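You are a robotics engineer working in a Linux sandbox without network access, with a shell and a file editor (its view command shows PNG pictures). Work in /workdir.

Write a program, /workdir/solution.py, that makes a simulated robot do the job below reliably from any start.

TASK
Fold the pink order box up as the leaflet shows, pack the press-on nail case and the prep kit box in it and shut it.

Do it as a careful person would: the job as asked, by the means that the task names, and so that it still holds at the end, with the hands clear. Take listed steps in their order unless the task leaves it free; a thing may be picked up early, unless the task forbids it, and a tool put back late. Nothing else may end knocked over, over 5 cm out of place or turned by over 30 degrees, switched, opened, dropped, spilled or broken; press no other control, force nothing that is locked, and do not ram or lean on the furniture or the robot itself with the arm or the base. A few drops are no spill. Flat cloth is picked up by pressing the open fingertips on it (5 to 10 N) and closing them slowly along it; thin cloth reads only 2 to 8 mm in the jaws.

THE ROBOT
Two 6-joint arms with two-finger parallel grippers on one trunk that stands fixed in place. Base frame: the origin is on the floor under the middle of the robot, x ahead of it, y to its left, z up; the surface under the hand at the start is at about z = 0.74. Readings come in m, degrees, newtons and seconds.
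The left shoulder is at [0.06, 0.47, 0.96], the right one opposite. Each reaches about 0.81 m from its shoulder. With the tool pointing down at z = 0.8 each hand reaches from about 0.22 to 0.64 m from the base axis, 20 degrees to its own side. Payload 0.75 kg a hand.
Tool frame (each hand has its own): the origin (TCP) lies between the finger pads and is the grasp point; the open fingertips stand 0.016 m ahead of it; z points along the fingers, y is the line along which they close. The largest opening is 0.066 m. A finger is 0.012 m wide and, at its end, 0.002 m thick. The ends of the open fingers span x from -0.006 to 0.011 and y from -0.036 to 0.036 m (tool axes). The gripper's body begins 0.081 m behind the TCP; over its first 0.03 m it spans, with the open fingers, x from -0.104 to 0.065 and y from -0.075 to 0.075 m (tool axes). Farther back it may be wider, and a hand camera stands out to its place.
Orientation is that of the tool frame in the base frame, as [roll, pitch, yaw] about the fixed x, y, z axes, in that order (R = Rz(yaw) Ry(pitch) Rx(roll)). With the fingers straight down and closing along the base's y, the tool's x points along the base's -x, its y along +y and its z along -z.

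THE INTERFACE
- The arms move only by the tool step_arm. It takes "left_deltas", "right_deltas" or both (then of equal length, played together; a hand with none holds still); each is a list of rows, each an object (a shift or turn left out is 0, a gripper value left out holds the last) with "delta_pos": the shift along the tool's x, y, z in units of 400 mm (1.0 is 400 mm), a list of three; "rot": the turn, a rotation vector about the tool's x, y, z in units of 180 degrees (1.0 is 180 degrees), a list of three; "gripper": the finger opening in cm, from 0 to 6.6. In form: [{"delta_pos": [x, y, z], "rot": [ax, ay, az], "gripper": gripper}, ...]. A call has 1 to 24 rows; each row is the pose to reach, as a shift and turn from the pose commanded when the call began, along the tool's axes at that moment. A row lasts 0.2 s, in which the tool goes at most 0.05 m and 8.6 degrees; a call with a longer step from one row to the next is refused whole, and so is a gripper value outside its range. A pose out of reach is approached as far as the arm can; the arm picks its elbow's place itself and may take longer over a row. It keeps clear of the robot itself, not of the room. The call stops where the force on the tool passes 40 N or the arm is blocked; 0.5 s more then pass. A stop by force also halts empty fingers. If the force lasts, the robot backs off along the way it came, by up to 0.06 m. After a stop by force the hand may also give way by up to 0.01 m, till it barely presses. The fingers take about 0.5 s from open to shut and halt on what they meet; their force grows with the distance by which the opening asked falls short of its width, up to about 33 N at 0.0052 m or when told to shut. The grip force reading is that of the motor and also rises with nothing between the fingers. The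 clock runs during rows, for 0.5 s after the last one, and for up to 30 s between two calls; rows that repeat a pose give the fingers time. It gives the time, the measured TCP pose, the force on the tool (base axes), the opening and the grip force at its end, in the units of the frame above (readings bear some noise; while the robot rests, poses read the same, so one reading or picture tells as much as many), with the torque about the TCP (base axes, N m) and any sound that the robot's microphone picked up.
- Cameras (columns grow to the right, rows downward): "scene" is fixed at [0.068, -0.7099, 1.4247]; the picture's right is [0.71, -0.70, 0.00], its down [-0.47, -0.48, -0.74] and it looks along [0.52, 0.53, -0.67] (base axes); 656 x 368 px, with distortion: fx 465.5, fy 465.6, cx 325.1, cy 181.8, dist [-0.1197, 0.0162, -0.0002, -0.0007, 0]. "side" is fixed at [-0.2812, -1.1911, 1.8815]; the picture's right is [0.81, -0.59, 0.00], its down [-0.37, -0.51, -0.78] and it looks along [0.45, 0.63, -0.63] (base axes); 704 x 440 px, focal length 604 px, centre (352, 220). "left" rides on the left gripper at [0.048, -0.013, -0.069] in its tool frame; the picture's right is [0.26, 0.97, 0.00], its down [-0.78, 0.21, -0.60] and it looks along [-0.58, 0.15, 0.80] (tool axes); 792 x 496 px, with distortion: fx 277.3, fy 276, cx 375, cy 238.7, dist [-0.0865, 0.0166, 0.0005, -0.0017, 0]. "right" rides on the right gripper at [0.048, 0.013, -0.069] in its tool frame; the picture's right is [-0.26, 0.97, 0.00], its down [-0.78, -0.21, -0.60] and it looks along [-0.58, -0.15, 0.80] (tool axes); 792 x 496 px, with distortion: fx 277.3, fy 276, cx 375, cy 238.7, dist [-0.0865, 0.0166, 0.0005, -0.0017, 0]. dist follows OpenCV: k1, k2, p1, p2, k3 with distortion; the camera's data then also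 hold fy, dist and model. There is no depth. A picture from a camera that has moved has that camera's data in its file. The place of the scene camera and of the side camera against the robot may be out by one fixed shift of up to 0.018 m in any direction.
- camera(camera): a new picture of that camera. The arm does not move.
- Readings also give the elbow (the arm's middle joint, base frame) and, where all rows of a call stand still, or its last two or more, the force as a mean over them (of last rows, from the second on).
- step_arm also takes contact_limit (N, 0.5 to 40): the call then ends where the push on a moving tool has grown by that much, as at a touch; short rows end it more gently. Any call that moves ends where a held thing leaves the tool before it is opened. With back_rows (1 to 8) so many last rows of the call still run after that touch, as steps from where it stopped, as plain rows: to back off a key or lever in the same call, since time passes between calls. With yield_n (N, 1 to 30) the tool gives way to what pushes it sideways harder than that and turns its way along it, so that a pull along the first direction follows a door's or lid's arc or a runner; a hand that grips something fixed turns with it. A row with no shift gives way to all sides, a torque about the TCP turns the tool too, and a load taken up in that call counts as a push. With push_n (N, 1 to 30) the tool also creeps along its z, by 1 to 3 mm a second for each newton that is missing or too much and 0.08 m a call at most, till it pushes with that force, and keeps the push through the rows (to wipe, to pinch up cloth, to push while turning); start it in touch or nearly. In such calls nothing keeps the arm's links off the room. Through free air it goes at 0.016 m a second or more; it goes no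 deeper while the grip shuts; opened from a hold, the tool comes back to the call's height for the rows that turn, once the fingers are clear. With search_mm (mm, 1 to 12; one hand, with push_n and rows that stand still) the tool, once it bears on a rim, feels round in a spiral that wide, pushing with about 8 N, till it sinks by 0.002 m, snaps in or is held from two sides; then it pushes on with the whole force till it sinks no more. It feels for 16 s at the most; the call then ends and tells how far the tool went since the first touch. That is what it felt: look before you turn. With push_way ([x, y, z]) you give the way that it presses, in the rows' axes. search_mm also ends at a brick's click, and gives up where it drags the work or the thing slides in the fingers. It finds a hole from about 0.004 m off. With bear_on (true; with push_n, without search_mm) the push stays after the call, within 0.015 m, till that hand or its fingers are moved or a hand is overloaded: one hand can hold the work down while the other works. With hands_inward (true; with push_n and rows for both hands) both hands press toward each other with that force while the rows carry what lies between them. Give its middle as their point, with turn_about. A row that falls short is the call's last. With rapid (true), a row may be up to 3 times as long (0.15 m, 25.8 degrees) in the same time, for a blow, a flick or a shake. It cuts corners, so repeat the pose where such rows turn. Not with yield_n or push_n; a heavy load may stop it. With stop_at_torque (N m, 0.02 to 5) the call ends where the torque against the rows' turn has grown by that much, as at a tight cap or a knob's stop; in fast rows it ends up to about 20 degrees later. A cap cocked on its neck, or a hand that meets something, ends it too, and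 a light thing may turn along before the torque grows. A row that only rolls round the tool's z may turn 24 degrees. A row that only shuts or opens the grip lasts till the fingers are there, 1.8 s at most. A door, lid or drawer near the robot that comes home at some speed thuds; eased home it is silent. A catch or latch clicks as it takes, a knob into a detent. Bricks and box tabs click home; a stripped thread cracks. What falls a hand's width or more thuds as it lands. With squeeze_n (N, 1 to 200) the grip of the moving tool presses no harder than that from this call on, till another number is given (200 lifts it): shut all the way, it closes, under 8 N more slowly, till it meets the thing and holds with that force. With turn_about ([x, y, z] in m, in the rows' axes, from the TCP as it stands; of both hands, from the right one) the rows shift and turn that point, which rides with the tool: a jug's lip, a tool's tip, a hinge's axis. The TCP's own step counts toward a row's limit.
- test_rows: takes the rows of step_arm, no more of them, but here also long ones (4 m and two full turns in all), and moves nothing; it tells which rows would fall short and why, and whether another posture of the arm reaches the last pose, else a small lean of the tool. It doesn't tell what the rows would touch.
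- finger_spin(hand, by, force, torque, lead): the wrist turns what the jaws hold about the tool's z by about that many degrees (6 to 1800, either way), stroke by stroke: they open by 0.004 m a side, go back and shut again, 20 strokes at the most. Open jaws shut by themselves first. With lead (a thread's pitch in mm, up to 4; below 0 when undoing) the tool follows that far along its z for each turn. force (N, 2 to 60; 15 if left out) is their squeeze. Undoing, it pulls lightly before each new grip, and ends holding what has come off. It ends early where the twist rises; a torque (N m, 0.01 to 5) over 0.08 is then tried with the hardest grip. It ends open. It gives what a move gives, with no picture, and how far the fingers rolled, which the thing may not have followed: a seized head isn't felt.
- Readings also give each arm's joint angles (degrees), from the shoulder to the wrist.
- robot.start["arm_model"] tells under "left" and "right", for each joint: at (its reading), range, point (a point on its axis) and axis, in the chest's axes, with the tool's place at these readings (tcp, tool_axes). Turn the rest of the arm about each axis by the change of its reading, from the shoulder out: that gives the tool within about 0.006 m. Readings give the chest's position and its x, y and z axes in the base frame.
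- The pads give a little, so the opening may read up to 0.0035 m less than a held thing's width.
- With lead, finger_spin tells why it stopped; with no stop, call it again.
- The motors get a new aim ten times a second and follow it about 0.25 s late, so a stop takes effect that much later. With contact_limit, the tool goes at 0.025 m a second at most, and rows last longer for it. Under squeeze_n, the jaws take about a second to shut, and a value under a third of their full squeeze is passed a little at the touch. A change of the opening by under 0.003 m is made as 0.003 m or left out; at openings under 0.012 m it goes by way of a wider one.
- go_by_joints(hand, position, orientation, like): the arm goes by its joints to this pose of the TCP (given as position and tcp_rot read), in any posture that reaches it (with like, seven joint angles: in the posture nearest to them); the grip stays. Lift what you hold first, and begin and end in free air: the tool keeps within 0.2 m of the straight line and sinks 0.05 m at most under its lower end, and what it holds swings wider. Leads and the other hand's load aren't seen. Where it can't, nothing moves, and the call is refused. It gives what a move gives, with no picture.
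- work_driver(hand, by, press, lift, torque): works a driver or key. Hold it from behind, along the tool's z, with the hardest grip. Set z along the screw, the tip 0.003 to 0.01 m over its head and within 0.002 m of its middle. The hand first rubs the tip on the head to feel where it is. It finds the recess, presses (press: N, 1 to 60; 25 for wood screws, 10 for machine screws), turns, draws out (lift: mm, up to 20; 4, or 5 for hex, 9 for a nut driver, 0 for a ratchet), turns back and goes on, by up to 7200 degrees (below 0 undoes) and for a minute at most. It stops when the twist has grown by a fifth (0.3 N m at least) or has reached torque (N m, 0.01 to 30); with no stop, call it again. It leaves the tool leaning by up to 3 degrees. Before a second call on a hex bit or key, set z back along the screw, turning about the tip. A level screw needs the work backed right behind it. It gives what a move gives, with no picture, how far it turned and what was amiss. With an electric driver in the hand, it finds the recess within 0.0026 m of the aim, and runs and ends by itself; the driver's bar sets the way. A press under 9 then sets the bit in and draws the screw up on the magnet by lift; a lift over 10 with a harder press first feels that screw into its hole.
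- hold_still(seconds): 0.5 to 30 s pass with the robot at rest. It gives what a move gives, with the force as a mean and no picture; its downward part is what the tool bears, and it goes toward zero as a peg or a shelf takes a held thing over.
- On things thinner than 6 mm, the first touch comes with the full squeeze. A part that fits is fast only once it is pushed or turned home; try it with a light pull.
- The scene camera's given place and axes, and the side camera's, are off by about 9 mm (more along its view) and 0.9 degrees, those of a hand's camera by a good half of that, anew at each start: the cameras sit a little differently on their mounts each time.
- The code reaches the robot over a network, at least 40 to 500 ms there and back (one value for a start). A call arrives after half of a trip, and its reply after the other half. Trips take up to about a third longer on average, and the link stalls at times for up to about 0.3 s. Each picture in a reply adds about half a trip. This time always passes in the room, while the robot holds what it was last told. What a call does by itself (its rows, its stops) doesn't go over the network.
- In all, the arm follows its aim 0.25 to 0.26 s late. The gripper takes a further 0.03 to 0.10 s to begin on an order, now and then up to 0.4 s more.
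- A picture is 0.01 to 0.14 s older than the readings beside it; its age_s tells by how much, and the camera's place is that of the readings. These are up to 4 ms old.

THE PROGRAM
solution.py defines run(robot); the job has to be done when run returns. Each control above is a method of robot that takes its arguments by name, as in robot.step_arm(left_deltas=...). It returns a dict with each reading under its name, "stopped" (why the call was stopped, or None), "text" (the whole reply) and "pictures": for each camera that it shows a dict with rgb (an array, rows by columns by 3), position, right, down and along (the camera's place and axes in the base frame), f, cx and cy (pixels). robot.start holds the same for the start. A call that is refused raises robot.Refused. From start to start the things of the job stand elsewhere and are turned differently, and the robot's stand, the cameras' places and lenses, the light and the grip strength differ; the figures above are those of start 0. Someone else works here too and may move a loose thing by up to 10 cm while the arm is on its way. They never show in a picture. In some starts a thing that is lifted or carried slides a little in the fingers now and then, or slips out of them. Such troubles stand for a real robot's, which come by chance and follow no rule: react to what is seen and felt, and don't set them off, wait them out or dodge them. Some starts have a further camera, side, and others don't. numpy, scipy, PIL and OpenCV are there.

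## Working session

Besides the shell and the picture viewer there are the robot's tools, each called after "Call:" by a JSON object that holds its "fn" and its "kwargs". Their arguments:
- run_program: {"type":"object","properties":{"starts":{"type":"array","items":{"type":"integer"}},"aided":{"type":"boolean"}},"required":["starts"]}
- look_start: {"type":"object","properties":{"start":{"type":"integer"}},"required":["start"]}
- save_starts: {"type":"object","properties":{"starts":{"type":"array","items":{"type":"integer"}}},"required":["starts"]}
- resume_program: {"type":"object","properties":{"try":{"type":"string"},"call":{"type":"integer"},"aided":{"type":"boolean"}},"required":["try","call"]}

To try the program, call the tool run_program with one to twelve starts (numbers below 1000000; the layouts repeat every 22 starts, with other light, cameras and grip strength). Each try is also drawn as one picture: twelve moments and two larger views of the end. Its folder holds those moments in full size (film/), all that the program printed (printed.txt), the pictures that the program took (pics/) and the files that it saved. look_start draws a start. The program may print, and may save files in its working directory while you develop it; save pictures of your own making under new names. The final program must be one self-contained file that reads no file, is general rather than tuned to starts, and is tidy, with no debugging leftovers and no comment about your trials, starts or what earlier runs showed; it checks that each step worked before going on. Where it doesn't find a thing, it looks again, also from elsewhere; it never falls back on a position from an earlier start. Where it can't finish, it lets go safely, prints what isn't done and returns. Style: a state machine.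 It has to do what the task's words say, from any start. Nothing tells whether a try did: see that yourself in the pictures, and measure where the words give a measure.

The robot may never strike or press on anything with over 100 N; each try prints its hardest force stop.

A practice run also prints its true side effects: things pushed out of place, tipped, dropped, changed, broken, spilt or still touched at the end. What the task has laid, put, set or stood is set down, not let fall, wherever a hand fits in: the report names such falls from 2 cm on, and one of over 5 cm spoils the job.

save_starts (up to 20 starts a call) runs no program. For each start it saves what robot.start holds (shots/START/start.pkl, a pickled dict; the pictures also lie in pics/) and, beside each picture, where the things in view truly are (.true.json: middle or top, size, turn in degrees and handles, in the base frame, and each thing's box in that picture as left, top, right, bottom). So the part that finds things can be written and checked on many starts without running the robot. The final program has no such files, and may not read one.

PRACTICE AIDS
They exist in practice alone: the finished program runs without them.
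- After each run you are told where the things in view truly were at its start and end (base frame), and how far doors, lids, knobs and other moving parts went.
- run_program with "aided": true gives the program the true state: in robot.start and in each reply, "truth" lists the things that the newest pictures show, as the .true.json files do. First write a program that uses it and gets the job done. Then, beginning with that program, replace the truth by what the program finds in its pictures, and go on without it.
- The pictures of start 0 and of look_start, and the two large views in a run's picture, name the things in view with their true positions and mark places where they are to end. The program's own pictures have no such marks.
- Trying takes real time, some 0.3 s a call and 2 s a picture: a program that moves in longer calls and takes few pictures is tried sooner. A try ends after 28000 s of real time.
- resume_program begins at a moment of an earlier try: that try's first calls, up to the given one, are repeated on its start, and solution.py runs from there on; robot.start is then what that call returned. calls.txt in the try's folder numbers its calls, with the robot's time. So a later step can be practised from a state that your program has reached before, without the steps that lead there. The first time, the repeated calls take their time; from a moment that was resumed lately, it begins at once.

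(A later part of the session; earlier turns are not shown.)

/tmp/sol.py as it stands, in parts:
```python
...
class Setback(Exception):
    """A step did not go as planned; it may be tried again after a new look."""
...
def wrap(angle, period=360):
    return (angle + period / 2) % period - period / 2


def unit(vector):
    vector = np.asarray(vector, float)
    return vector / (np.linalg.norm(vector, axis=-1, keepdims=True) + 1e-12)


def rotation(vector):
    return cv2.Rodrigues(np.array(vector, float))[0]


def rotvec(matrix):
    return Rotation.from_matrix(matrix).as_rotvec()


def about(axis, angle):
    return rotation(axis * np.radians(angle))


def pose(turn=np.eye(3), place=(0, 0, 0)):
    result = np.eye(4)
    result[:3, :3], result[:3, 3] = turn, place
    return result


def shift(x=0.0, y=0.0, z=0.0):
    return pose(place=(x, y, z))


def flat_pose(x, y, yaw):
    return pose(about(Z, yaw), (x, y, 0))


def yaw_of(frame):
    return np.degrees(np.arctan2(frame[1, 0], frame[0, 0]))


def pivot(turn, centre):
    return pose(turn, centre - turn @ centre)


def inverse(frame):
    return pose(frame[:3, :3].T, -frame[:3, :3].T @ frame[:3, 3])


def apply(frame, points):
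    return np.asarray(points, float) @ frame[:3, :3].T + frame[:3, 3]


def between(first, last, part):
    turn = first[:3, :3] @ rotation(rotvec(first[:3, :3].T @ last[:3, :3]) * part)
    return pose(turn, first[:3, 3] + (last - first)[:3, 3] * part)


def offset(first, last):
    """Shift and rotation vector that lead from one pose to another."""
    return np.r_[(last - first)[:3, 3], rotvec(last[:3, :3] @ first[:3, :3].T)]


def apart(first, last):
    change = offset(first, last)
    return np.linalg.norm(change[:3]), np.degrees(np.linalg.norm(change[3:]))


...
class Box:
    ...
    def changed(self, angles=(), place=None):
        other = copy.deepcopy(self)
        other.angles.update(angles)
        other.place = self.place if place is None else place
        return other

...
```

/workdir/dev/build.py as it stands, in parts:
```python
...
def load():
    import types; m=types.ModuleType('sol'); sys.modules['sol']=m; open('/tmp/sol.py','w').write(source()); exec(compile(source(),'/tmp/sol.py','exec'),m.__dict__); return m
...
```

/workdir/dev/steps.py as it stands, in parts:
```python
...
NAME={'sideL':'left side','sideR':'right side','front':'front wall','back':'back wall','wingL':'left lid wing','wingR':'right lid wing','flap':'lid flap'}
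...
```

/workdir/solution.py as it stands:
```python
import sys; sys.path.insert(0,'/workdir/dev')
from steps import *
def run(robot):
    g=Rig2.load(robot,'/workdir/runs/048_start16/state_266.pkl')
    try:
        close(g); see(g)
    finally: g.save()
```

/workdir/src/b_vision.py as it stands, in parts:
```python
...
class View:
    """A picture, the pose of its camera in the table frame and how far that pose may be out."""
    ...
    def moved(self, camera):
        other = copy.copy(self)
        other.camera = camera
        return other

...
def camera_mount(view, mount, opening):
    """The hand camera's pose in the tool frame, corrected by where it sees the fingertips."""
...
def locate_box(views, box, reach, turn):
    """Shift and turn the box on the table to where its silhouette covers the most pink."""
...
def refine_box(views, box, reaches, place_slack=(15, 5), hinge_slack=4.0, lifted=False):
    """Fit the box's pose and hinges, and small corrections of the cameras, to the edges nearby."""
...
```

View /workdir/v.png

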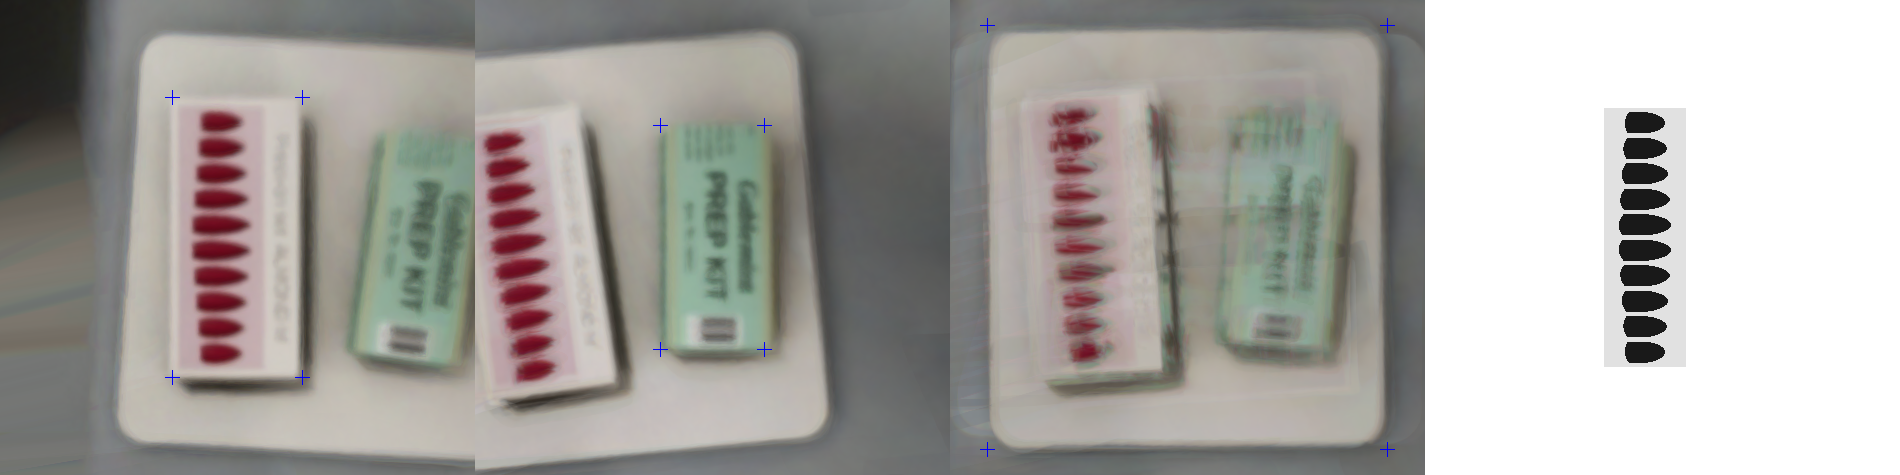

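```bash
cd /workdir; cat > src/d_arms.py <<'E'


# ---------------------------------------------------------------- the arms

FINGERTIP = np.array([3.5, 0.0, 16.0])      # midway between the fingertips, in the tool frame
FINGERS_DOWN = np.diag([-1.0, 1.0, -1.0])
WIDE_OPEN, FULL_SQUEEZE = 66, 200
NO_FORCE = np.zeros(3)
JOINTS = [0, 1, 3, 4, 5, 6]                 # the third joint of the readings never turns
STIFFNESS = np.array([200, 265, 240, 50, 140, 10]) * 1000.0     # N mm per radian
FRICTION = np.radians([0.18, 1.08, 0.53, 0.15, 0.3, 0.15])      # how far a joint trails its aim
DROOP = np.radians([0, -0.52, 0.08, 0, 0, 0])
LEEWAY = np.radians([0.08, 0.35, 0.2, 0, 0.1, 0])               # how far the last two may be adapted

# An arm's errors: joint zeros (6), sag (3), tool place (3), camera tilt (3), base tilt (3), base place (3).
USUAL_ERRORS = np.r_[np.zeros(6), np.radians([0.2, -0.7, -0.4]), np.zeros(12)]
ERROR_SPREAD = np.r_[np.radians([0.7, 0.7, 0.9, 1.2, 1.5, 3, 0.4, 0.7, 0.4]), 1.5, 1.5, 2,
                     np.radians([0.4] * 3 + [0.25] * 3), 2, 2, 2]


def tip(point, turn, finger=0.0):
    """The tool pose that puts a fingertip, so far along the tool's y from the middle, on the point."""
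    return pose(turn, np.asarray(point, float) - turn @ (FINGERTIP + finger * Y))


def lean(hand, tilt, spin, heading=0):
    """Fingers down and tilted toward the other arm; the jaws close across that way at spin 0, along it at 90."""
    return about(Z, heading - 90 * hand) @ about(Y, -tilt) @ FINGERS_DOWN @ about(Z, -hand * spin)


def tool_axes(fingers, camera_side):
    z = unit(fingers)
    x = unit(camera_side - z * (camera_side @ z))
    return np.column_stack([x, np.cross(z, x), z])


class Arm:
    """One arm: where its hand really is, and what to command so that it gets where it should."""

    def __init__(self, start, hand):
        self.name = NAME[hand]
        model = start["arm_model"][self.name]
        chest = pose(np.array(start["chest axes"]).T, np.array(start["chest position"]) * 1000 - TABLE_TOP)
        self.zero, self.limits = (np.radians(np.array(model[key])[JOINTS]) for key in ("at", "range"))
        self.centres = apply(chest, np.array([model["point"][joint] for joint in JOINTS]) * 1000)
        self.axes = unit(np.array([model["axis"][joint] for joint in JOINTS]) @ chest[:3, :3].T)
        self.tool = chest @ pose(Rotation.from_matrix(np.array(model["tool_axes"]).T).as_matrix(),
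                                 np.array(model["tcp"]) * 1000)
        self.errors, self.friction, self.droop = USUAL_ERRORS, FRICTION, DROOP
        self.read(start)
        self.mount = inverse(self.reading) @ View(start["pictures"][self.name]).camera
        self.command = self.wanted = self.reading
        self.planned, self.force, self.windup, self.trend = self.joints, NO_FORCE, np.zeros(6), np.zeros(6)

    def chain(self, joints):
        """The tool's pose by the maker's model, and the joints' axes and centres."""
        frame, axes, centres = np.eye(4), [], []
        for axis, centre, angle in zip(self.axes, self.centres, joints - self.zero):
            axes.append(frame[:3, :3] @ axis)
            centres.append(apply(frame, centre))
            frame = frame @ pivot(rotation(axis * angle), centre)
        return frame @ self.tool, np.array(axes), np.array(centres)

    def jacobian(self, joints, point=np.zeros(3)):
        tool, axes, centres = self.chain(joints)
        return np.vstack([np.cross(axes, apply(tool, point) - centres).T, axes.T])

    def read(self, reply):
        """Take in a reply; the joint angles are sharpened by the finer reading of the tool's pose."""
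        turn = Rotation.from_euler("xyz", reply[self.name + "_tcp_rot"], degrees=True).as_matrix()
        self.reading = pose(turn, np.array(reply[self.name + "_position"]) * 1000 - TABLE_TOP)
        self.opening = reply[self.name + "_gripper_width"] * 1000
        joints = np.radians(np.array(reply[self.name + "_joint angles"])[JOINTS])
        weights = np.array([10, 10, 10, 1500, 1500, 1500])
        slopes = np.vstack([self.jacobian(joints) * weights[:, None], 1000 * np.eye(6)])
        misses = np.r_[offset(self.chain(joints)[0], self.reading) * weights, np.zeros(6)]
        self.joints = joints + np.linalg.lstsq(slopes, misses, rcond=None)[0]

    def actual(self, joints, errors=None):
        """The true pose of the tool at these joint readings."""
        errors = self.errors if errors is None else errors
        tool, axes, centres = self.chain(joints)
        levers = [(centres[4] - centres[1]) / 400, (centres[4] - centres[2]) / 300, tool[:3, 2]]
        sag = np.zeros(6)
        sag[[1, 2, 4]] = errors[6:9] * np.cross(levers, axes[[1, 2, 4]])[:, 2]
        base = shift(*errors[18:21]) @ pivot(rotation(errors[15:18]), centres[1])
        return base @ self.chain(joints + errors[:6] + sag)[0] @ shift(*errors[9:12])

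    def camera(self, joints, errors=None):
        errors = self.errors if errors is None else errors
        return self.actual(joints, errors) @ pivot(rotation(errors[12:15]), FINGERTIP) @ self.mount

    def solve(self, goal, joints):
        for _ in range(40):
            miss = offset(self.actual(joints), goal) * [1, 1, 1, 500, 500, 500]
            if np.abs(miss).max() < 0.03:
                break
            slopes = self.jacobian(joints) * np.array([1, 1, 1, 500, 500, 500])[:, None]
            step = slopes.T @ np.linalg.solve(slopes @ slopes.T + 5 * np.eye(6), miss)
            joints = joints + step * min(1, 0.3 / np.abs(step).max())
        return joints, np.abs(miss).max()

    def allowed(self, joints, miss):
        inside = (joints > self.limits[:, 0] + 0.02) & (joints < self.limits[:, 1] - 0.02)
        if miss > 2 or not inside.all() or joints[2] < 0.3:
            raise Setback(f"the {self.name} arm cannot reach its place")
        return joints

    def posture(self, goal):
        """Joint angles for a pose far from the present one."""
        joints = self.solve(tip(apply(goal, FINGERTIP), FINGERS_DOWN), self.zero)[0]
        joints, miss = self.solve(goal, joints)
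        return self.allowed(wrap(joints, 2 * np.pi), miss)

    def aim(self, goal, force):
        """The command under which the soft joints settle at the goal while the fingertip pushes with this force."""
        joints = self.allowed(*self.solve(goal, self.planned))
        windup = self.jacobian(joints, FINGERTIP)[:3].T @ force / STIFFNESS
        self.trend = np.clip(self.trend + (joints + windup - self.planned - self.windup) / np.radians(0.08), -1, 1)
        self.planned, self.windup, self.force = joints, windup, force
        self.wanted = self.chain(joints + windup + self.trend * self.friction + self.droop)[0]
        return self.wanted

    def adapt(self, before):
        """After a move through free air, adapt friction and droop to how far each joint fell short."""
        telling = (np.abs(self.trend) > 0.99) & ((self.joints - before) * self.trend > np.radians(0.1))
        short = np.clip((self.planned - self.joints) * telling, -0.02, 0.02) / 4
        self.friction = np.clip(self.friction + short * self.trend, FRICTION - LEEWAY, FRICTION + LEEWAY)
        self.droop = np.clip(self.droop + short, DROOP - LEEWAY, DROOP + LEEWAY)

    def forget_plan(self):
        self.planned, self.force, self.windup, self.wanted = self.joints, NO_FORCE, np.zeros(6), self.command
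        self.trend = np.clip(-self.droop / self.friction, -1, 1)

    def goal(self):
        return self.actual(self.planned)

    def hand(self):
        return self.actual(self.joints)


class Rig:
    """Both arms and the cameras."""

    def __init__(self, robot):
        self.robot = robot
        self.arms = {hand: Arm(robot.start, hand) for hand in NAME}
        self.heard = ""
        self.mounts = {hand: [] for hand in NAME}
        self.sightings = []

    def take_in(self, reply):
        for arm in self.arms.values():
            arm.read(reply)
        self.heard += str(reply.get("heard") or "")

    def wait(self, seconds):
        self.take_in(self.robot.hold_still(seconds=seconds))

    def view(self, hand, slack=(1.5, 0.4)):
        arm = self.arms[hand]
        picture = self.robot.camera(camera=arm.name)["pictures"][arm.name]
        return View(picture, slack).moved(arm.camera(arm.joints))

    def move(self, paths, grips=None, pace=25, rest=1, squeeze=None, carrying=False):
        """Play a list of poses, or of (pose, force) pairs, for each hand given; pace is in mm per row."""
        steps = {hand: self.subdivide(self.arms[hand], path, pace) for hand, path in paths.items()}
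        rows = [{hand: self.arms[hand].command for hand in paths}]
        try:
            for index in range(max(map(len, steps.values())) + rest):
                row = {hand: self.arms[hand].aim(*own[min(index, len(own) - 1)]) for hand, own in steps.items()}
                rows += self.bridge(rows[-1], row)
        except Setback:
            for hand in paths:
                self.arms[hand].forget_plan()
            raise
        self.send(rows[1:], grips or {}, {} if squeeze is None else {"squeeze_n": squeeze}, carrying)

    @staticmethod
    def subdivide(arm, path, pace):
        steps = [(arm.goal(), arm.force)]
        for waypoint in path:
            start, first_force = steps[-1]
            end, last_force = waypoint if isinstance(waypoint, tuple) else (waypoint, NO_FORCE)
            length, angle = apart(start, end)
            count = int(max(length / pace, angle / 6, np.linalg.norm(last_force - first_force) / 4) * 0.999) + 1
            steps += [(between(start, end, part), first_force + (last_force - first_force) * part)
                      for part in np.arange(1, count + 1) / count]
        return steps[1:]

    @staticmethod
    def bridge(first, last):
        """Rows that lead from one row to another in steps that the robot accepts."""
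        count = int(max(np.max(np.divide(apart(first[hand], last[hand]), (47, 8.2))) for hand in last)) + 1
        return [{hand: between(first[hand], last[hand], part) for hand in last}
                for part in np.arange(1, count + 1) / count]

    def send(self, rows, grips, options, carrying):
        interruptions = 0
        while rows:
            call = {NAME[hand] + "_deltas": [self.delta(hand, row[hand], grips.get(hand)) for row in rows[:24]]
                    for hand in rows[0]}
            reply = self.robot.step_arm(**call, **options)
            self.take_in(reply)
            if not reply["stopped"]:
                for hand, command in rows[:24][-1].items():
                    self.arms[hand].command = command
                rows = rows[24:]
                continue

            # A stop sets the commands of both arms to where they stand.
            for arm in self.arms.values():
                arm.command = arm.reading
            interruptions += 1
            stop = re.search(r"row (\d+).*held thing", reply["stopped"])
            if carrying or not stop or interruptions > 4:
                for arm in self.arms.values():
                    arm.forget_plan()
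                raise Setback(reply["stopped"])
            still = {hand: arm.wanted for hand, arm in self.arms.items()}
            rows = [{**still, **row} for row in rows[int(stop.group(1)) - 1:]]
            rows[:1] = self.bridge({hand: arm.command for hand, arm in self.arms.items()}, rows[0])

    def delta(self, hand, command, grip):
        step = inverse(self.arms[hand].command) @ command
        row = {"delta_pos": (step[:3, 3] / 400).tolist(), "rot": (rotvec(step[:3, :3]) / np.pi).tolist()}
        return row if grip is None else {**row, "gripper": float(grip) / 10}

    def travel(self, goals, height, grips=None):
        """Lift each hand to the height, swing it over by its joints and lower it to its goal."""
        def raised(tool):
            return shift(z=max(height - apply(tool, FINGERTIP)[2], 0)) @ tool

        paths = {}
        for hand, goal in goals.items():
            arm = self.arms[hand]
            first = arm.allowed(*arm.solve(raised(arm.goal()), arm.planned))
            last = arm.posture(raised(goal))
            length, angle = apart(arm.actual(first), arm.actual(last))
            count = int(max(length / 38, angle / 7.5, np.degrees(np.abs(last - first).max()) / 10)) + 2
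            paths[hand] = [raised(arm.actual(joints)) for joints in np.linspace(first, last, count)] + [goal]
        before = {hand: self.arms[hand].joints for hand in goals}
        self.move(paths, grips, pace=42, rest=2)
        for hand in goals:
            self.arms[hand].adapt(before[hand])

    def calibrate(self, hand, blank, slack):
        """Learn an arm's errors, and the flat blank's place, from one more picture of that blank."""
        arm = self.arms[hand]
        view = self.view(hand, slack)
        mount, clarity = camera_mount(view, arm.mount, arm.opening)
        if clarity > 0.7:
            self.mounts[hand].append(mount[:3, 3])
            arm.mount = pose(mount[:3, :3], np.median(self.mounts[hand], 0))
        seen = locate_box([view], blank, 10 * slack[1], 3 * (slack[1] // 2))
        view = view.moved(blank.place @ inverse(seen.place) @ view.camera)
        fit = refine_box([view], blank, (20, 20, 12, 8, 5, 4, 3), (0.01, 0.01), 0.01)
        if fit.support < 70:
            return blank
        doubt = np.linalg.inv(fit.certainty[-6:, -6:] + 1e-6 * np.eye(6)) + np.diag([0.5 ** 2] * 3 + [0.002 ** 2] * 3)
        self.sightings.append((hand, arm.joints, inverse(blank.place) @ fit.views[0].camera,
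                               np.linalg.inv(np.linalg.cholesky(doubt)), blank.lay))
        return blank.changed(place=self.fit_errors(blank.place))

    def fit_errors(self, place):
        """Fit the errors of both arms, and each place where the blank has lain, to all sightings."""
        lays = {}
        for hand, joints, camera, _, lay in self.sightings:
            guess = self.arms[hand].camera(joints) @ inverse(camera)
            lays[lay] = *guess[:2, 3], yaw_of(guess)

        def unpack(values):
            errors = dict(zip(NAME, USUAL_ERRORS + values[:42].reshape(2, 21) * ERROR_SPREAD))
            return errors, {lay: flat_pose(*row) for lay, row in zip(lays, values[42:].reshape(-1, 3))}

        def misses(values):
            errors, places = unpack(values)
            return np.concatenate([values[:42]] + [
                weights @ offset(places[lay] @ camera, self.arms[hand].camera(joints, errors[hand]))
                for hand, joints, camera, weights, lay in self.sightings])

        start = [(arm.errors - USUAL_ERRORS) / ERROR_SPREAD for arm in self.arms.values()] + list(lays.values())
        errors, places = unpack(least_squares(misses, np.concatenate(start), loss="soft_l1", f_scale=3, max_nfev=4).x)
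        for hand, arm in self.arms.items():
            arm.errors = errors[hand]
        return places[self.sightings[-1][4]]
E
grep -rh "stopped in row\|'stopped'" runs/*/printed.txt | sort | uniq -c | head; grep -rh "^STOP\|^REACH" runs/*/printed.txt | sort | uniq -c; python3 - <<'E'
import pickle
for run in('036','035','034','041'):
  try:
    for e in pickle.load(open(f'/workdir/runs/{run}_start16/log.pkl','rb')):
        if e[0]=='move' and e[1]['stopped']: print(repr(e[1]['stopped']), e[1]['text'][:200]); 
  except Exception as x: print(x)
E
cat runs/006_start16/solution.py; head -40 runs/006_start16/printed.txt
```

```text
      1 1.5449602603912354 dict_keys(['stopped', 'text', 'time_s', 'left_position', 'left_tcp_rot', 'left_contact_force', 'left_mean force', 'left_ft_torque', 'left_gripper_width', 'left_grasp_force', 'left_joint angles', 'left_elbow', 'right_position', 'right_tcp_rot', 'right_contact_force', 'right_mean force', 'right_ft_torque', 'right_gripper_width', 'right_grasp_force', 'right_joint angles', 'right_elbow', 'chest position', 'chest axes', 'truth', 'pictures']) dict_keys([])
      1 1.5826070308685303 dict_keys(['stopped', 'text', 'taken', 'truth', 'pictures']) dict_keys(['right'])
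      1 2.0653367042541504 dict_keys(['stopped', 'text', 'time_s', 'left_position', 'left_tcp_rot', 'left_contact_force', 'left_ft_torque', 'left_gripper_width', 'left_grasp_force', 'left_joint angles', 'left_elbow', 'right_position', 'right_tcp_rot', 'right_contact_force', 'right_ft_torque', 'right_gripper_width', 'right_grasp_force', 'right_joint angles', 'right_elbow', "right joints allow a turn about the tool's z of", 'chest position', 'chest axes', 'truth', 'pictures']) dict_keys([])
      1 STOP stopped in row 12 (right hand): the force on the tool passed its limit at 64 N (the readings are from after the stop); the commanded pose is now the measured one
      1 STOP stopped in row 13 (left hand): the held thing left the tool; the commanded pose is now the measured one
      1 STOP stopped in row 16 (left hand): the held thing left the tool; the commanded pose is now the measured one
      1 STOP stopped in row 2 (right hand): the force on the tool passed its limit at 40 N (the readings are from after the stop); the commanded pose is now the measured one
      1 STOP stopped in row 2 (right hand): the force on the tool passed its limit at 52 N (the readings are from after the stop); the commanded pose is now the measured one
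      1 STOP stopped in row 3 (right hand): the force on the tool passed its limit at 43 N (the readings are from after the stop); the commanded pose is now the measured one
      1 STOP stopped in row 4 (left hand): the force on the tool passed its limit at 43 N (the readings are from after the stop); the commanded pose is now the measured one
      1 REACH right row 2 (row 2: the arm would meet the other arm; short by 0.003 m and 1.0 degrees)
      1 STOP stopped in row 12 (right hand): the force on the tool passed its limit at 64 N (the readings are from after the stop); the commanded pose is now the measured one
      1 STOP stopped in row 13 (left hand): the held thing left the tool; the commanded pose is now the measured one
      1 STOP stopped in row 16 (left hand): the held thing left the tool; the commanded pose is now the measured one
      1 STOP stopped in row 2 (right hand): the force on the tool passed its limit at 40 N (the readings are from after the stop); the commanded pose is now the measured one
      1 STOP stopped in row 2 (right hand): the force on the tool passed its limit at 52 N (the readings are from after the stop); the commanded pose is now the measured one
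      1 STOP stopped in row 3 (right hand): the force on the tool passed its limit at 43 N (the readings are from after the stop); the commanded pose is now the measured one
      1 STOP stopped in row 4 (left hand): the force on the tool passed its limit at 43 N (the readings are from after the stop); the commanded pose is now the measured one
      2 STOP stopped in row 4 (left hand): the held thing left the tool; the commanded pose is now the measured one
      1 STOP stopped in row 4 (right hand): the force on the tool passed its limit at 48 N (the readings are from after the stop); the commanded pose is now the measured one
      1 STOP stopped in row 5 (right hand): the force on the tool passed its limit at 45 N (the readings are from after the stop); the commanded pose is now the measured one
      1 STOP stopped in row 5 (right hand): the force on the tool passed its limit at 60 N (the readings are from after the stop); the commanded pose is now the measured one
      2 STOP stopped in row 6 (right hand): the force on the tool passed its limit at 40 N (the readings are from after the stop); the commanded pose is now the measured one
      1 STOP stopped in row 6 (right hand): the force on the tool passed its limit at 54 N (the readings are from after the stop); the commanded pose is now the measured one
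      1 STOP stopped in row 7 (right hand): the force on the tool passed its limit at 40 N (the readings are from after the stop); the commanded pose is now the measured one
      1 STOP stopped in row 8 (right hand): the force on the tool passed its limit at 43 N (the readings are from after the stop); the commanded pose is now the measured one
      1 STOP stopped in row 9 (left hand): the force on the tool passed its limit at 40 N (the readings are from after the stop); the commanded pose is now the measured one
      1 STOP stopped in row 9 (right hand): the force on the tool passed its limit at 55 N (the readings are from after the stop); the commanded pose is now the measured one
'stopped in row 4 (left hand): the held thing left the tool; the commanded pose is now the measured one' time_s: 535.6
left_position: [0.3487, -0.0189, 0.7647]
left_tcp_rot: [177.3, 1.8, 177.7]
left_contact_force: [-0.3, 0.2, 0.2]
left_ft_torque: [0.01, -0.03, -0.01]
left_gripper_width: 0.0386
left_grasp
'stopped in row 4 (left hand): the held thing left the tool; the commanded pose is now the measured one' time_s: 536.6
left_position: [0.3496, -0.0148, 0.7837]
left_tcp_rot: [178.0, 2.1, 177.6]
left_contact_force: [-3.1, 5.5, 0.7]
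left_mean force: [6.86, -12.61, 2.7]
left_ft_torque: [-0.08, -0.06, 0.01]

import sys; sys.path.insert(0,'/workdir/dev')
from rig import *
def run(robot):
    g=Rig2(robot); tp=np.load('/workdir/dev/true_poses.npy')[16]
    g.B=T(Rz(np.degrees(tp[2])),[tp[0],tp[1],0.74])
    try:
        g.go(left=at([0,0.25,0.25],ori(-90,10,-90)),right=at([0,-0.25,0.25],ori(90,10,90)))
        for h,sg in(('left',1),('right',-1)):
            for p,t,sp in(([0.03,0.06,0.16],10,90),([0.0,0.04,0.05],40,90),([0.0,0.08,0.05],30,20),([0.05,0.14,0.03],40,90),([0,0.25,0.2],10,90)):
                g.go(**{h:at(np.array(p)*[1,sg,1],ori(-90*sg,t,-sp*sg))},hold=1); print(g.err(h),np.degrees(g.arm[h].q-g.arm[h].qd),g.arm[h].sg); g.calib(h)
        g.ckpt('cal')
        RL=ori(-90,35,-90); RR=ori(90,40,90); y=-0.02
        g.go(left=at([0,0.03,0.02],RL),right=at([0,-0.16,0.02],RR,y),grip={'left':0,'right':0.04},hold=1); g.say('L','left'); g.say('R','right',y)
        for z in (0.0,-0.005,-0.010):
            g.go(left=at([0,0.03,z+0.0025],RL),right=at([0,-0.16,z*0.5],RR,y),dp=0.005,hold=1); g.say('L','left'); g.say('R','right',y)
        g.ckpt('down')
        for v in (-0.150,-0.144,-0.138,-0.132):
            g.go(right=at([0,v,-0.005],RR,y),dp=0.004,hold=1); g.say('R','right',y)
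        g.pic('right'); g.ckpt('push')
        for v,z in ((-0.132,0.003),(-0.132,0.008),(-0.130,0.015),(-0.125,0.02)):
            g.go(right=at([0,v,z],RR,y),dp=0.004,hold=1); g.say('R','right',y)
        g.pic('right'); g.pic('left'); g.ckpt('end')
    finally: g.save()
[-1.6  0.5 -1.7] [ 0.2  0.   0.3 -0.2 -0.   0.3] [ 1.  1. -1. -1.  1.  1.]
calib left 281 340 innov [-1.6  0.   2. ]
[-1.2  0.3 -2. ] [ 0.2  0.1  0.1 -0.4 -0.4  0.4] [-1.  1.  1.  1. -1. -1.]
calib left 277 346 innov [ 3.3  6.3 -0.3]
[-1.7  1.8 -1.8] [ 0.1  0.   0.2 -0.5  0.1  0.3] [ 1.  -1.   1.  -1.   0.1 -1. ]
calib left 226 411 innov [-0.5  1.   0.4]
[-1.  -0.1 -0.3] [ 0.1 -0.   0.1  0.2 -0.1 -0.3] [-1.  1.  1.  1.  1.  1.]
calib left 215 296 innov [ 1.5  1.5 -0.6]
[0.  0.9 4.4] [-0.1 -0.8  0.1 -0.1  0.1  0.1] [ 1. -1. -1. -1.  1.  1.]
calib left 193 318 innov [2.1 2.4 0.5]
[-1.5 -0.6  0.4] [ 0.1 -0.6  0.8  0.1 -0.7 -0.2] [ 1.  1. -1. -1. -1.  1.]
calib right 295 343 innov [-3.  -0.9  2.5]
[-0.4 -0.   2.3] [ 0.1 -0.5  0.3  0.  -0.1  0.1] [-1.  1.  1.  1. -1. -1.]
calib right 282 344 innov [ 2.1 -1.9  0.4]
[-1.2  1.2  2.3] [ 0.1 -0.3  0.1  0.2  0.3  0.1] [ 1. -1.  1. -1. -1. -1.]
calib right 275 407 innov [-1.  0.  1.]
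[-2.   2.6  2.5] [ 0.2 -0.3  0.3  0.9  0.4 -0.7] [-1.   1.   0.9  1.   1.   1. ]
calib right 236 300 innov [ 1.2 -0.8 -1.3]
[-0.8 -0.1  4.2] [-0.4 -0.9  0.2  0.7  0.1 -0.5] [ 1. -1. -1. -1.  1.  1.]
calib right 218 320 innov [ 0.5 -0.3 -0.7]
ckpt cal 21 t 39.3
L tip [ 0.8 30.2 19.5] err [ 0.8  0.2 -0.5] F [-4.1  6.9  3.2] box[0, 0, 1] y-88.0 t0
R tip [   0.9 -158.6   22.8] err [0.9 1.3 2.9] F [-5.3 -2.8  3.8] box[0, 0, 1] y-88.0 t0
L tip [ 0.6 28.2  5. ] err [ 0.6 -1.8  2.5] F [-4.2  6.1  6.7] box[0, -1, 1] y-88.0 t0
R tip [   0.4 -157.2    2.7] err [0.3 2.7 2.9] F [-3.4 -3.3  4.4] box[0, -1, 1] y-88.0 t0
L tip [ 1.5 26.7  4.8] err [ 1.5 -3.3  7.3] F [-3.4  6.4 10.1] box[1, -2, 1] y-88.0 t0
R tip [   0.6 -157.1    2.2] err [0.6 2.8 4.9] F [-7.2 -9.3 12.8] box[1, -2, 1] y-88.0 t0
L tip [ 2.6 25.   4.6] err [ 2.6 -5.  12.1] F [-5.7  9.7 14.4] box[2, -4, 1] y-88.0 t0
R tip [   0.9 -157.3    2. ] err [0.9 2.6 7.2] F [-13.1 -16.8  25.2] box[2, -4, 1] y-88.0 t0
ckpt down 25 t 48.3
STOP stopped in row 4 (right hand): the force on the tool passed its limit at 48 N (the readings are from after the stop); the commanded pose is now the measured one
R tip [   3.  -154.5    2.1] err [ 3.4 -4.7  7.3] F [-4.9 -5.4 10.2] box[2, -5, 1] y-88.0 t0
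R tip [   2.9 -154.4    2.1] err [  3.3 -10.6   7.3] F [-4.2 -9.3  9.3] box[2, -5, 1] y-88.0 t0
R tip [   2.1 -147.1    2.9] err [ 2.3 -9.3  8.1] F [-3.9 -6.8  3.5] box[2, -3, 1] y-88.0 t0
R tip [   2.1 -142.3    3.9] err [  2.3 -10.5   9. ] F [-4.4 -5.7  3.3] box[2, 2, 2] y-88.0 t0
ckpt push 30 t 54.3
R tip [   1.7 -140.1   12.9] err [ 1.8 -8.3 10.1] F [ 5.5  3.2 -6.5] box[2, 4, 2] y-89.0 t0
R tip [   0.  -140.    18.4] err [ 0.2 -8.1 10.6] F [ 5.6  2.7 -6.8] box[2, 4, 2] y-89.0 t0
R tip [  -1.2 -139.    24.9] err [-1.1 -9.2 10.1] F [-0.4 -0.1 -5.4] box[2, 4, 2] y-89.0 t0
R tip [   0.6 -131.8   30.8] err [ 0.6 -7.  11. ] F [-0.7 -1.5 -5.4] box[2, 4, 2] y-89.0 t0
```

```bash
cd /workdir; for r in 012 016 018 020 022 024 026 028 030 031 032 033 034; do echo "== $r"; sed -n '3,12p' runs/${r}_start16/solution.py | grep -v "finally\|try:" | cut -c1-260; done; grep -h "^side[LR] " runs/0{1,2,3}*/printed.txt | tail -12 | cut -c1-170
```

```text
== 012
def run(robot):
    g=Rig2.load(robot,'/workdir/runs/006_start16/state_21.pkl')
        hold(g,1,0,0.035,25); side(g,-1); park(g,1); tb(g)
        hold(g,-1,0,-0.035,20); side(g,1); tb(g); g.pic('side'); g.ckpt('sides')
        ear(g,1,-1); ear(g,1,1); park(g,1); g.pic('side')
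== 016
def ang(g,n): return [t['now'] for t in g.last['truth'] if t['name'].endswith(n)][0]
def run(robot):
    g=Rig2.load(robot,'/workdir/runs/006_start16/state_21.pkl')
        for s in (-1,1):
          h=H[s]; y=s*0.015; hold(g,-s,0,-s*0.035,30,depth=0.008); nm=h+' side'
          for pre,tilt,fast in ((0.006,15,0),(0.009,15,1),(0.009,28,1),(0.006,28,1),(0.012,20,1)):
            tb(g); R=O(s,tilt,90)
            P=lambda d,z: at([0,s*(0.144-d),z],R,y)
            g.go(**{h:[P(-0.02,0.03),P(-0.007,0.008)]},grip={h:0.03},hold=1)
== 018
def run(robot):
    g=Rig2.load(robot,'/workdir/runs/006_start16/state_21.pkl'); g.ang={}
        hold(g,1,0,0.035,30); side(g,-1); park(g,1); tb(g)
        hold(g,-1,0,-0.016,20,150); side(g,1); tb(g); g.pic('side'); g.ckpt('sides')
        ear(g,1,-1); ear(g,1,1); park(g,1); g.pic('side')
== 020
def run(robot):
    g=Rig2.load(robot,'/workdir/runs/006_start16/state_21.pkl'); g.ang={}
        g.pic('side')
        hold(g,1,0.185,0.04,40,F=13,az=70); lift(g,-1,'wingR',(203,-131),(0,1),tilt=25); park(g,1)
        hold(g,-1,0.185,-0.03,35,F=13,az=70); park(g,1,u=0.15); lift(g,1,'wingL',(203,131),(0,-1),tilt=25); park(g,-1)
        park(g,1)
        hold(g,1,0,0.035,30,F=13); lift(g,-1,'sideR',(0,-144),(0,1)); park(g,1); park(g,-1)
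        hold(g,-1,0,-0.035,30,F=13); lift(g,1,'sideL',(0,144),(0,-1)); park(g,-1); park(g,1)
== 022
def run(robot):
    g=Rig2.load(robot,'/workdir/runs/021_start16/state_49.pkl')
        side(g,1,dwell=28); tb(g); g.pic('side'); g.ckpt('sides')
        if angle(g,'left side')<60: return
        ear(g,1,-1); ear(g,1,1); park(g,1); g.pic('side'); g.ckpt('lears')
== 024
def trial(g,s,tilt,p,u=0.0,zm=27,az=90,w=0.03):
    h=H[s]; R=O(s,tilt,90,az); y=s*w/2; e=np.array([u,0.144*s,0]); n=np.array([0,-1.*s,0]); tb(g); A=g.arm[h]; nm=NAME['side'+h[0].upper()]
    P=lambda d,z: at(e+n*d+[0,0,z],R,y)
    g.go(**{h:[P(-0.015,0.03),P(-0.008,0.008)]},grip={h:w},hold=1)
    g.go(**{h:P(-0.007,-0.002)},dp=0.004,hold=1,free=False); z0=g.tip(h,y)[2]
    g.go(**{h:P(p,z0)},dp=0.004,hold=1,free=False); o=[]; t=g.tip(h,y); o.append(f'z0 {z0*1000:.1f} d {(t-e)@n*1000:.1f} z {t[2]*1000:.1f}|')
    for z in np.arange(9,zm+0.1,3)/1000:
        g.go(**{h:P(p,z0+z)},dp=0.003,free=False); a=angle(g,nm); t=g.tip(h,y); sl=1000*(t[2]-z0)-57.5*np.sin(np.radians(a))
        o.append(f'{a:.0f}({sl:.1f},{(t-e)@n*1000:.1f})')
        if sl>4: break
== 026
def run(robot):
    g=Rig2.load(robot,'/workdir/runs/025_start16/state_62.pkl')
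        park(g,1); drag(g,-1,(0.065,0.035))
        ear(g,1,-1); ear(g,1,1,145,5); g.ckpt('left ears')
        park(g,1); park(g,-1); hold(g,1,0,0.016,20,150)
        ear(g,-1,-1,155,10); ear(g,-1,1,150,20); park(g,-1); g.ckpt('ears'); g.pic('side')
== 028
def run(robot):
    g=Rig2.load(robot,'/workdir/runs/027_start16/state_93.pkl')
        park(g,-1); hold(g,1,-0.105,0.005,17,100); ear(g,-1,1,135,0.5); park(g,-1)
        park(g,1,0.1); hold(g,1,0.13,0.012,22,150,az=70); ear(g,-1,-1,125,10); park(g,1); g.ckpt('ears')
        park(g,-1); carry(g,-1,0.345,-0.07,-90); away(g,-1); g.pic('side'); tb(g); g.ckpt('turned')
== 030
def run(robot):
    g=Rig2.load(robot,'/workdir/runs/028_start16/state_131.pkl')
        hold2(g,-1,0.033,0,15,135,180,F=14); g.skip=('front','top','inner')
        z0=chain_lift(g,1,'inner',(-186,0),(1,0),0,FW,lambda a:fw(a,min(1.6*a,20))); g.ckpt('lifted')
        L=lambda u,z,t:at([u,0,z],O(1,t,90,0),0.015)
        g.go(left=[L(-0.2,0.03,25),L(-0.197,z0+0.001,32)],hold=1)
        g.go(left=[L(-0.186,z0+0.001,32),L(-0.179,z0+0.002,32),fw2(8,5,32),fw2(15,8,32),fw2(30,12,32)],dp=0.006,hold=1,free=False); print('under',g.err('left'),g.truth())
        if g.r and angle(g,'front wall')<15: return
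        for P in([(45,14,35),(60,16,38)],[(75,19,42),(90,22,45)],[(90,35,45),(90,50,45),(90,65,45)],[(90,80,45),(90,92,45),(90,105,45)]):
== 031
def run(robot):
    g=Rig2.load(robot,'/workdir/runs/030_start16/state_150.pkl')
        tb(g); g.skip=('front','top','inner')
        g.go(left=[fw2(20,35,45),fw3(25,50,20,0.066)],grip={'left':0.03}); print(g.truth())
        g.go(left=fw3(28,50,20,0.066),grip={'left':0.066},hold=2)
        for P in([(45,50),(60,55),(75,62)],[(86,72),(88,85)],[(88,95)]):
            g.go(left=[fw3(a,p,20,0.066) for a,p in P],dp=0.012,hold=1,free=False); print(g.err('left'),g.truth())
        G=g.arm['right'].goal(); g.go(right=[G,T(None,[0,0,0.03])@G,T(None,[0,-0.05,0.10])@G],box=False); print('holder off',g.truth()); g.ckpt('A')
        for ul,z,t in((-21,50,10),(-26,38,0),(-34,28,0),(-45,22,0),(-59,20,0)):
== 032
def run(robot):
    g=Rig2.load(robot,'/workdir/runs/030_start16/state_150.pkl')
        tb(g); g.skip=('front','top','inner')
        L=lambda u,z,t,w:at([u/1000,0,z/1000],O(1,t,90,0),w/2000)
        g.go(left=[L(-150,80,45,30),L(-175,60,50,30),L(-175,27,55,66)]); print(g.truth())
        G=g.arm['right'].goal(); g.go(right=[G,T(None,[0,0,0.03])@G,T(None,[0,-0.02,0.10])@G],box=False); hold2(g,-1,0.105,0,20,150,180,F=14); g.ckpt('ready')
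        g.go(left=L(-175,27,55,66),grip={'left':0.066},hold=2)
        for P in([(-110,30,55,66)],[(-85,36,55,66)],[(-69.5,38,55,66)],[(-69.5,38,40,60)],[(-69.5,38,25,53)],[(-69.5,38,12,47)],[(-69.5,34,0,40)],[(-69.5,24,0,27)],[(-69,22,0,17)],[(-68,20,0,9)]):
            w=P[-1][3]/1000
== 033
def run(robot):
    g=Rig2.load(robot,'/workdir/runs/025_start16/state_62.pkl')
        tb(g); s=1; h='left'; g.skip=('sideL','fearL','bearL')
        def arc(a,r,t): a=np.radians(a); return at([0,s*(0.0855+r*np.cos(a)),0.0018+r*np.sin(a)],O(s,t,90),0.015)
        g.go(left=arc(60,0.046,40))
        for amax,dw in((150,3),(150,15),(160,3),(160,15),(168,5)):
            g.go(left=[arc(a,0.046,40) for a in np.linspace(70,amax,8)],hold=1,free=False); a=angs(g,'left side','left front ear'); e=g.err(h); wait(g,dw)
            g.go(left=[arc(a,0.046,40) for a in np.linspace(amax,60,8)],hold=1,free=False); print(amax,dw,a,e,g.truth())
        wait(g,30); print(g.truth())
== 034
def run(robot):
    g=Rig2.load(robot,'/workdir/runs/025_start16/state_62.pkl')
        refold(g,1); park(g,1); drag(g,-1,(0.075,0.04)); park(g,-1); hold(g,1,0,0.012,17,150); refold(g,-1); park(g,-1); g.ckpt('sides')
        park(g,1,0.1); tb(g); hold(g,1,-0.095,0.012,18,150); ear(g,-1,1); park(g,-1); park(g,1)
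        tb(g); hold(g,-1,-0.095,-0.012,18,150); ear(g,1,1); park(g,1); park(g,-1,0.1)
        tb(g); hold(g,-1,0.13,-0.012,20,150,az=70); ear(g,1,-1); park(g,1); park(g,-1)
        tb(g); hold(g,1,0.13,0.012,20,150,az=70); ear(g,-1,-1); park(g,-1); park(g,1); g.ckpt('ears')
        carry(g,-1,0.345,-0.07,-90); away(g,-1); g.pic('side'); g.ckpt('turned')
        front1(g); g.ckpt('ready'); front2(g)
sideR r -4.4 z2.3 1.5 z2.4| 11(1.3,-0.4) 22(1.9,1.2) 26(1.6,0.2) rest 7.5 box[0, 1, 1] y-88.0
sideL l -6.1 z2.1 2.1 z2.4| 7(1.4,-4.1) 0(8.1,4.7) 0(7.1,1.0) rest 0.0 box[0, -1, 1] y-88.0
sideL l -7.1 z2.2 1.7 z2.4| 5(0.7,-6.7) 0(9.2,7.0) 0(11.0,1.4) rest 0.0 box[0, 0, 1] y-88.0
sideL l -7.6 z1.8 1.7 z1.7| 9(1.2,-2.6) 14(-0.0,-6.0) 19(-1.2,-6.7) rest 2.9 box[0, -2, 1] y-88.0
```

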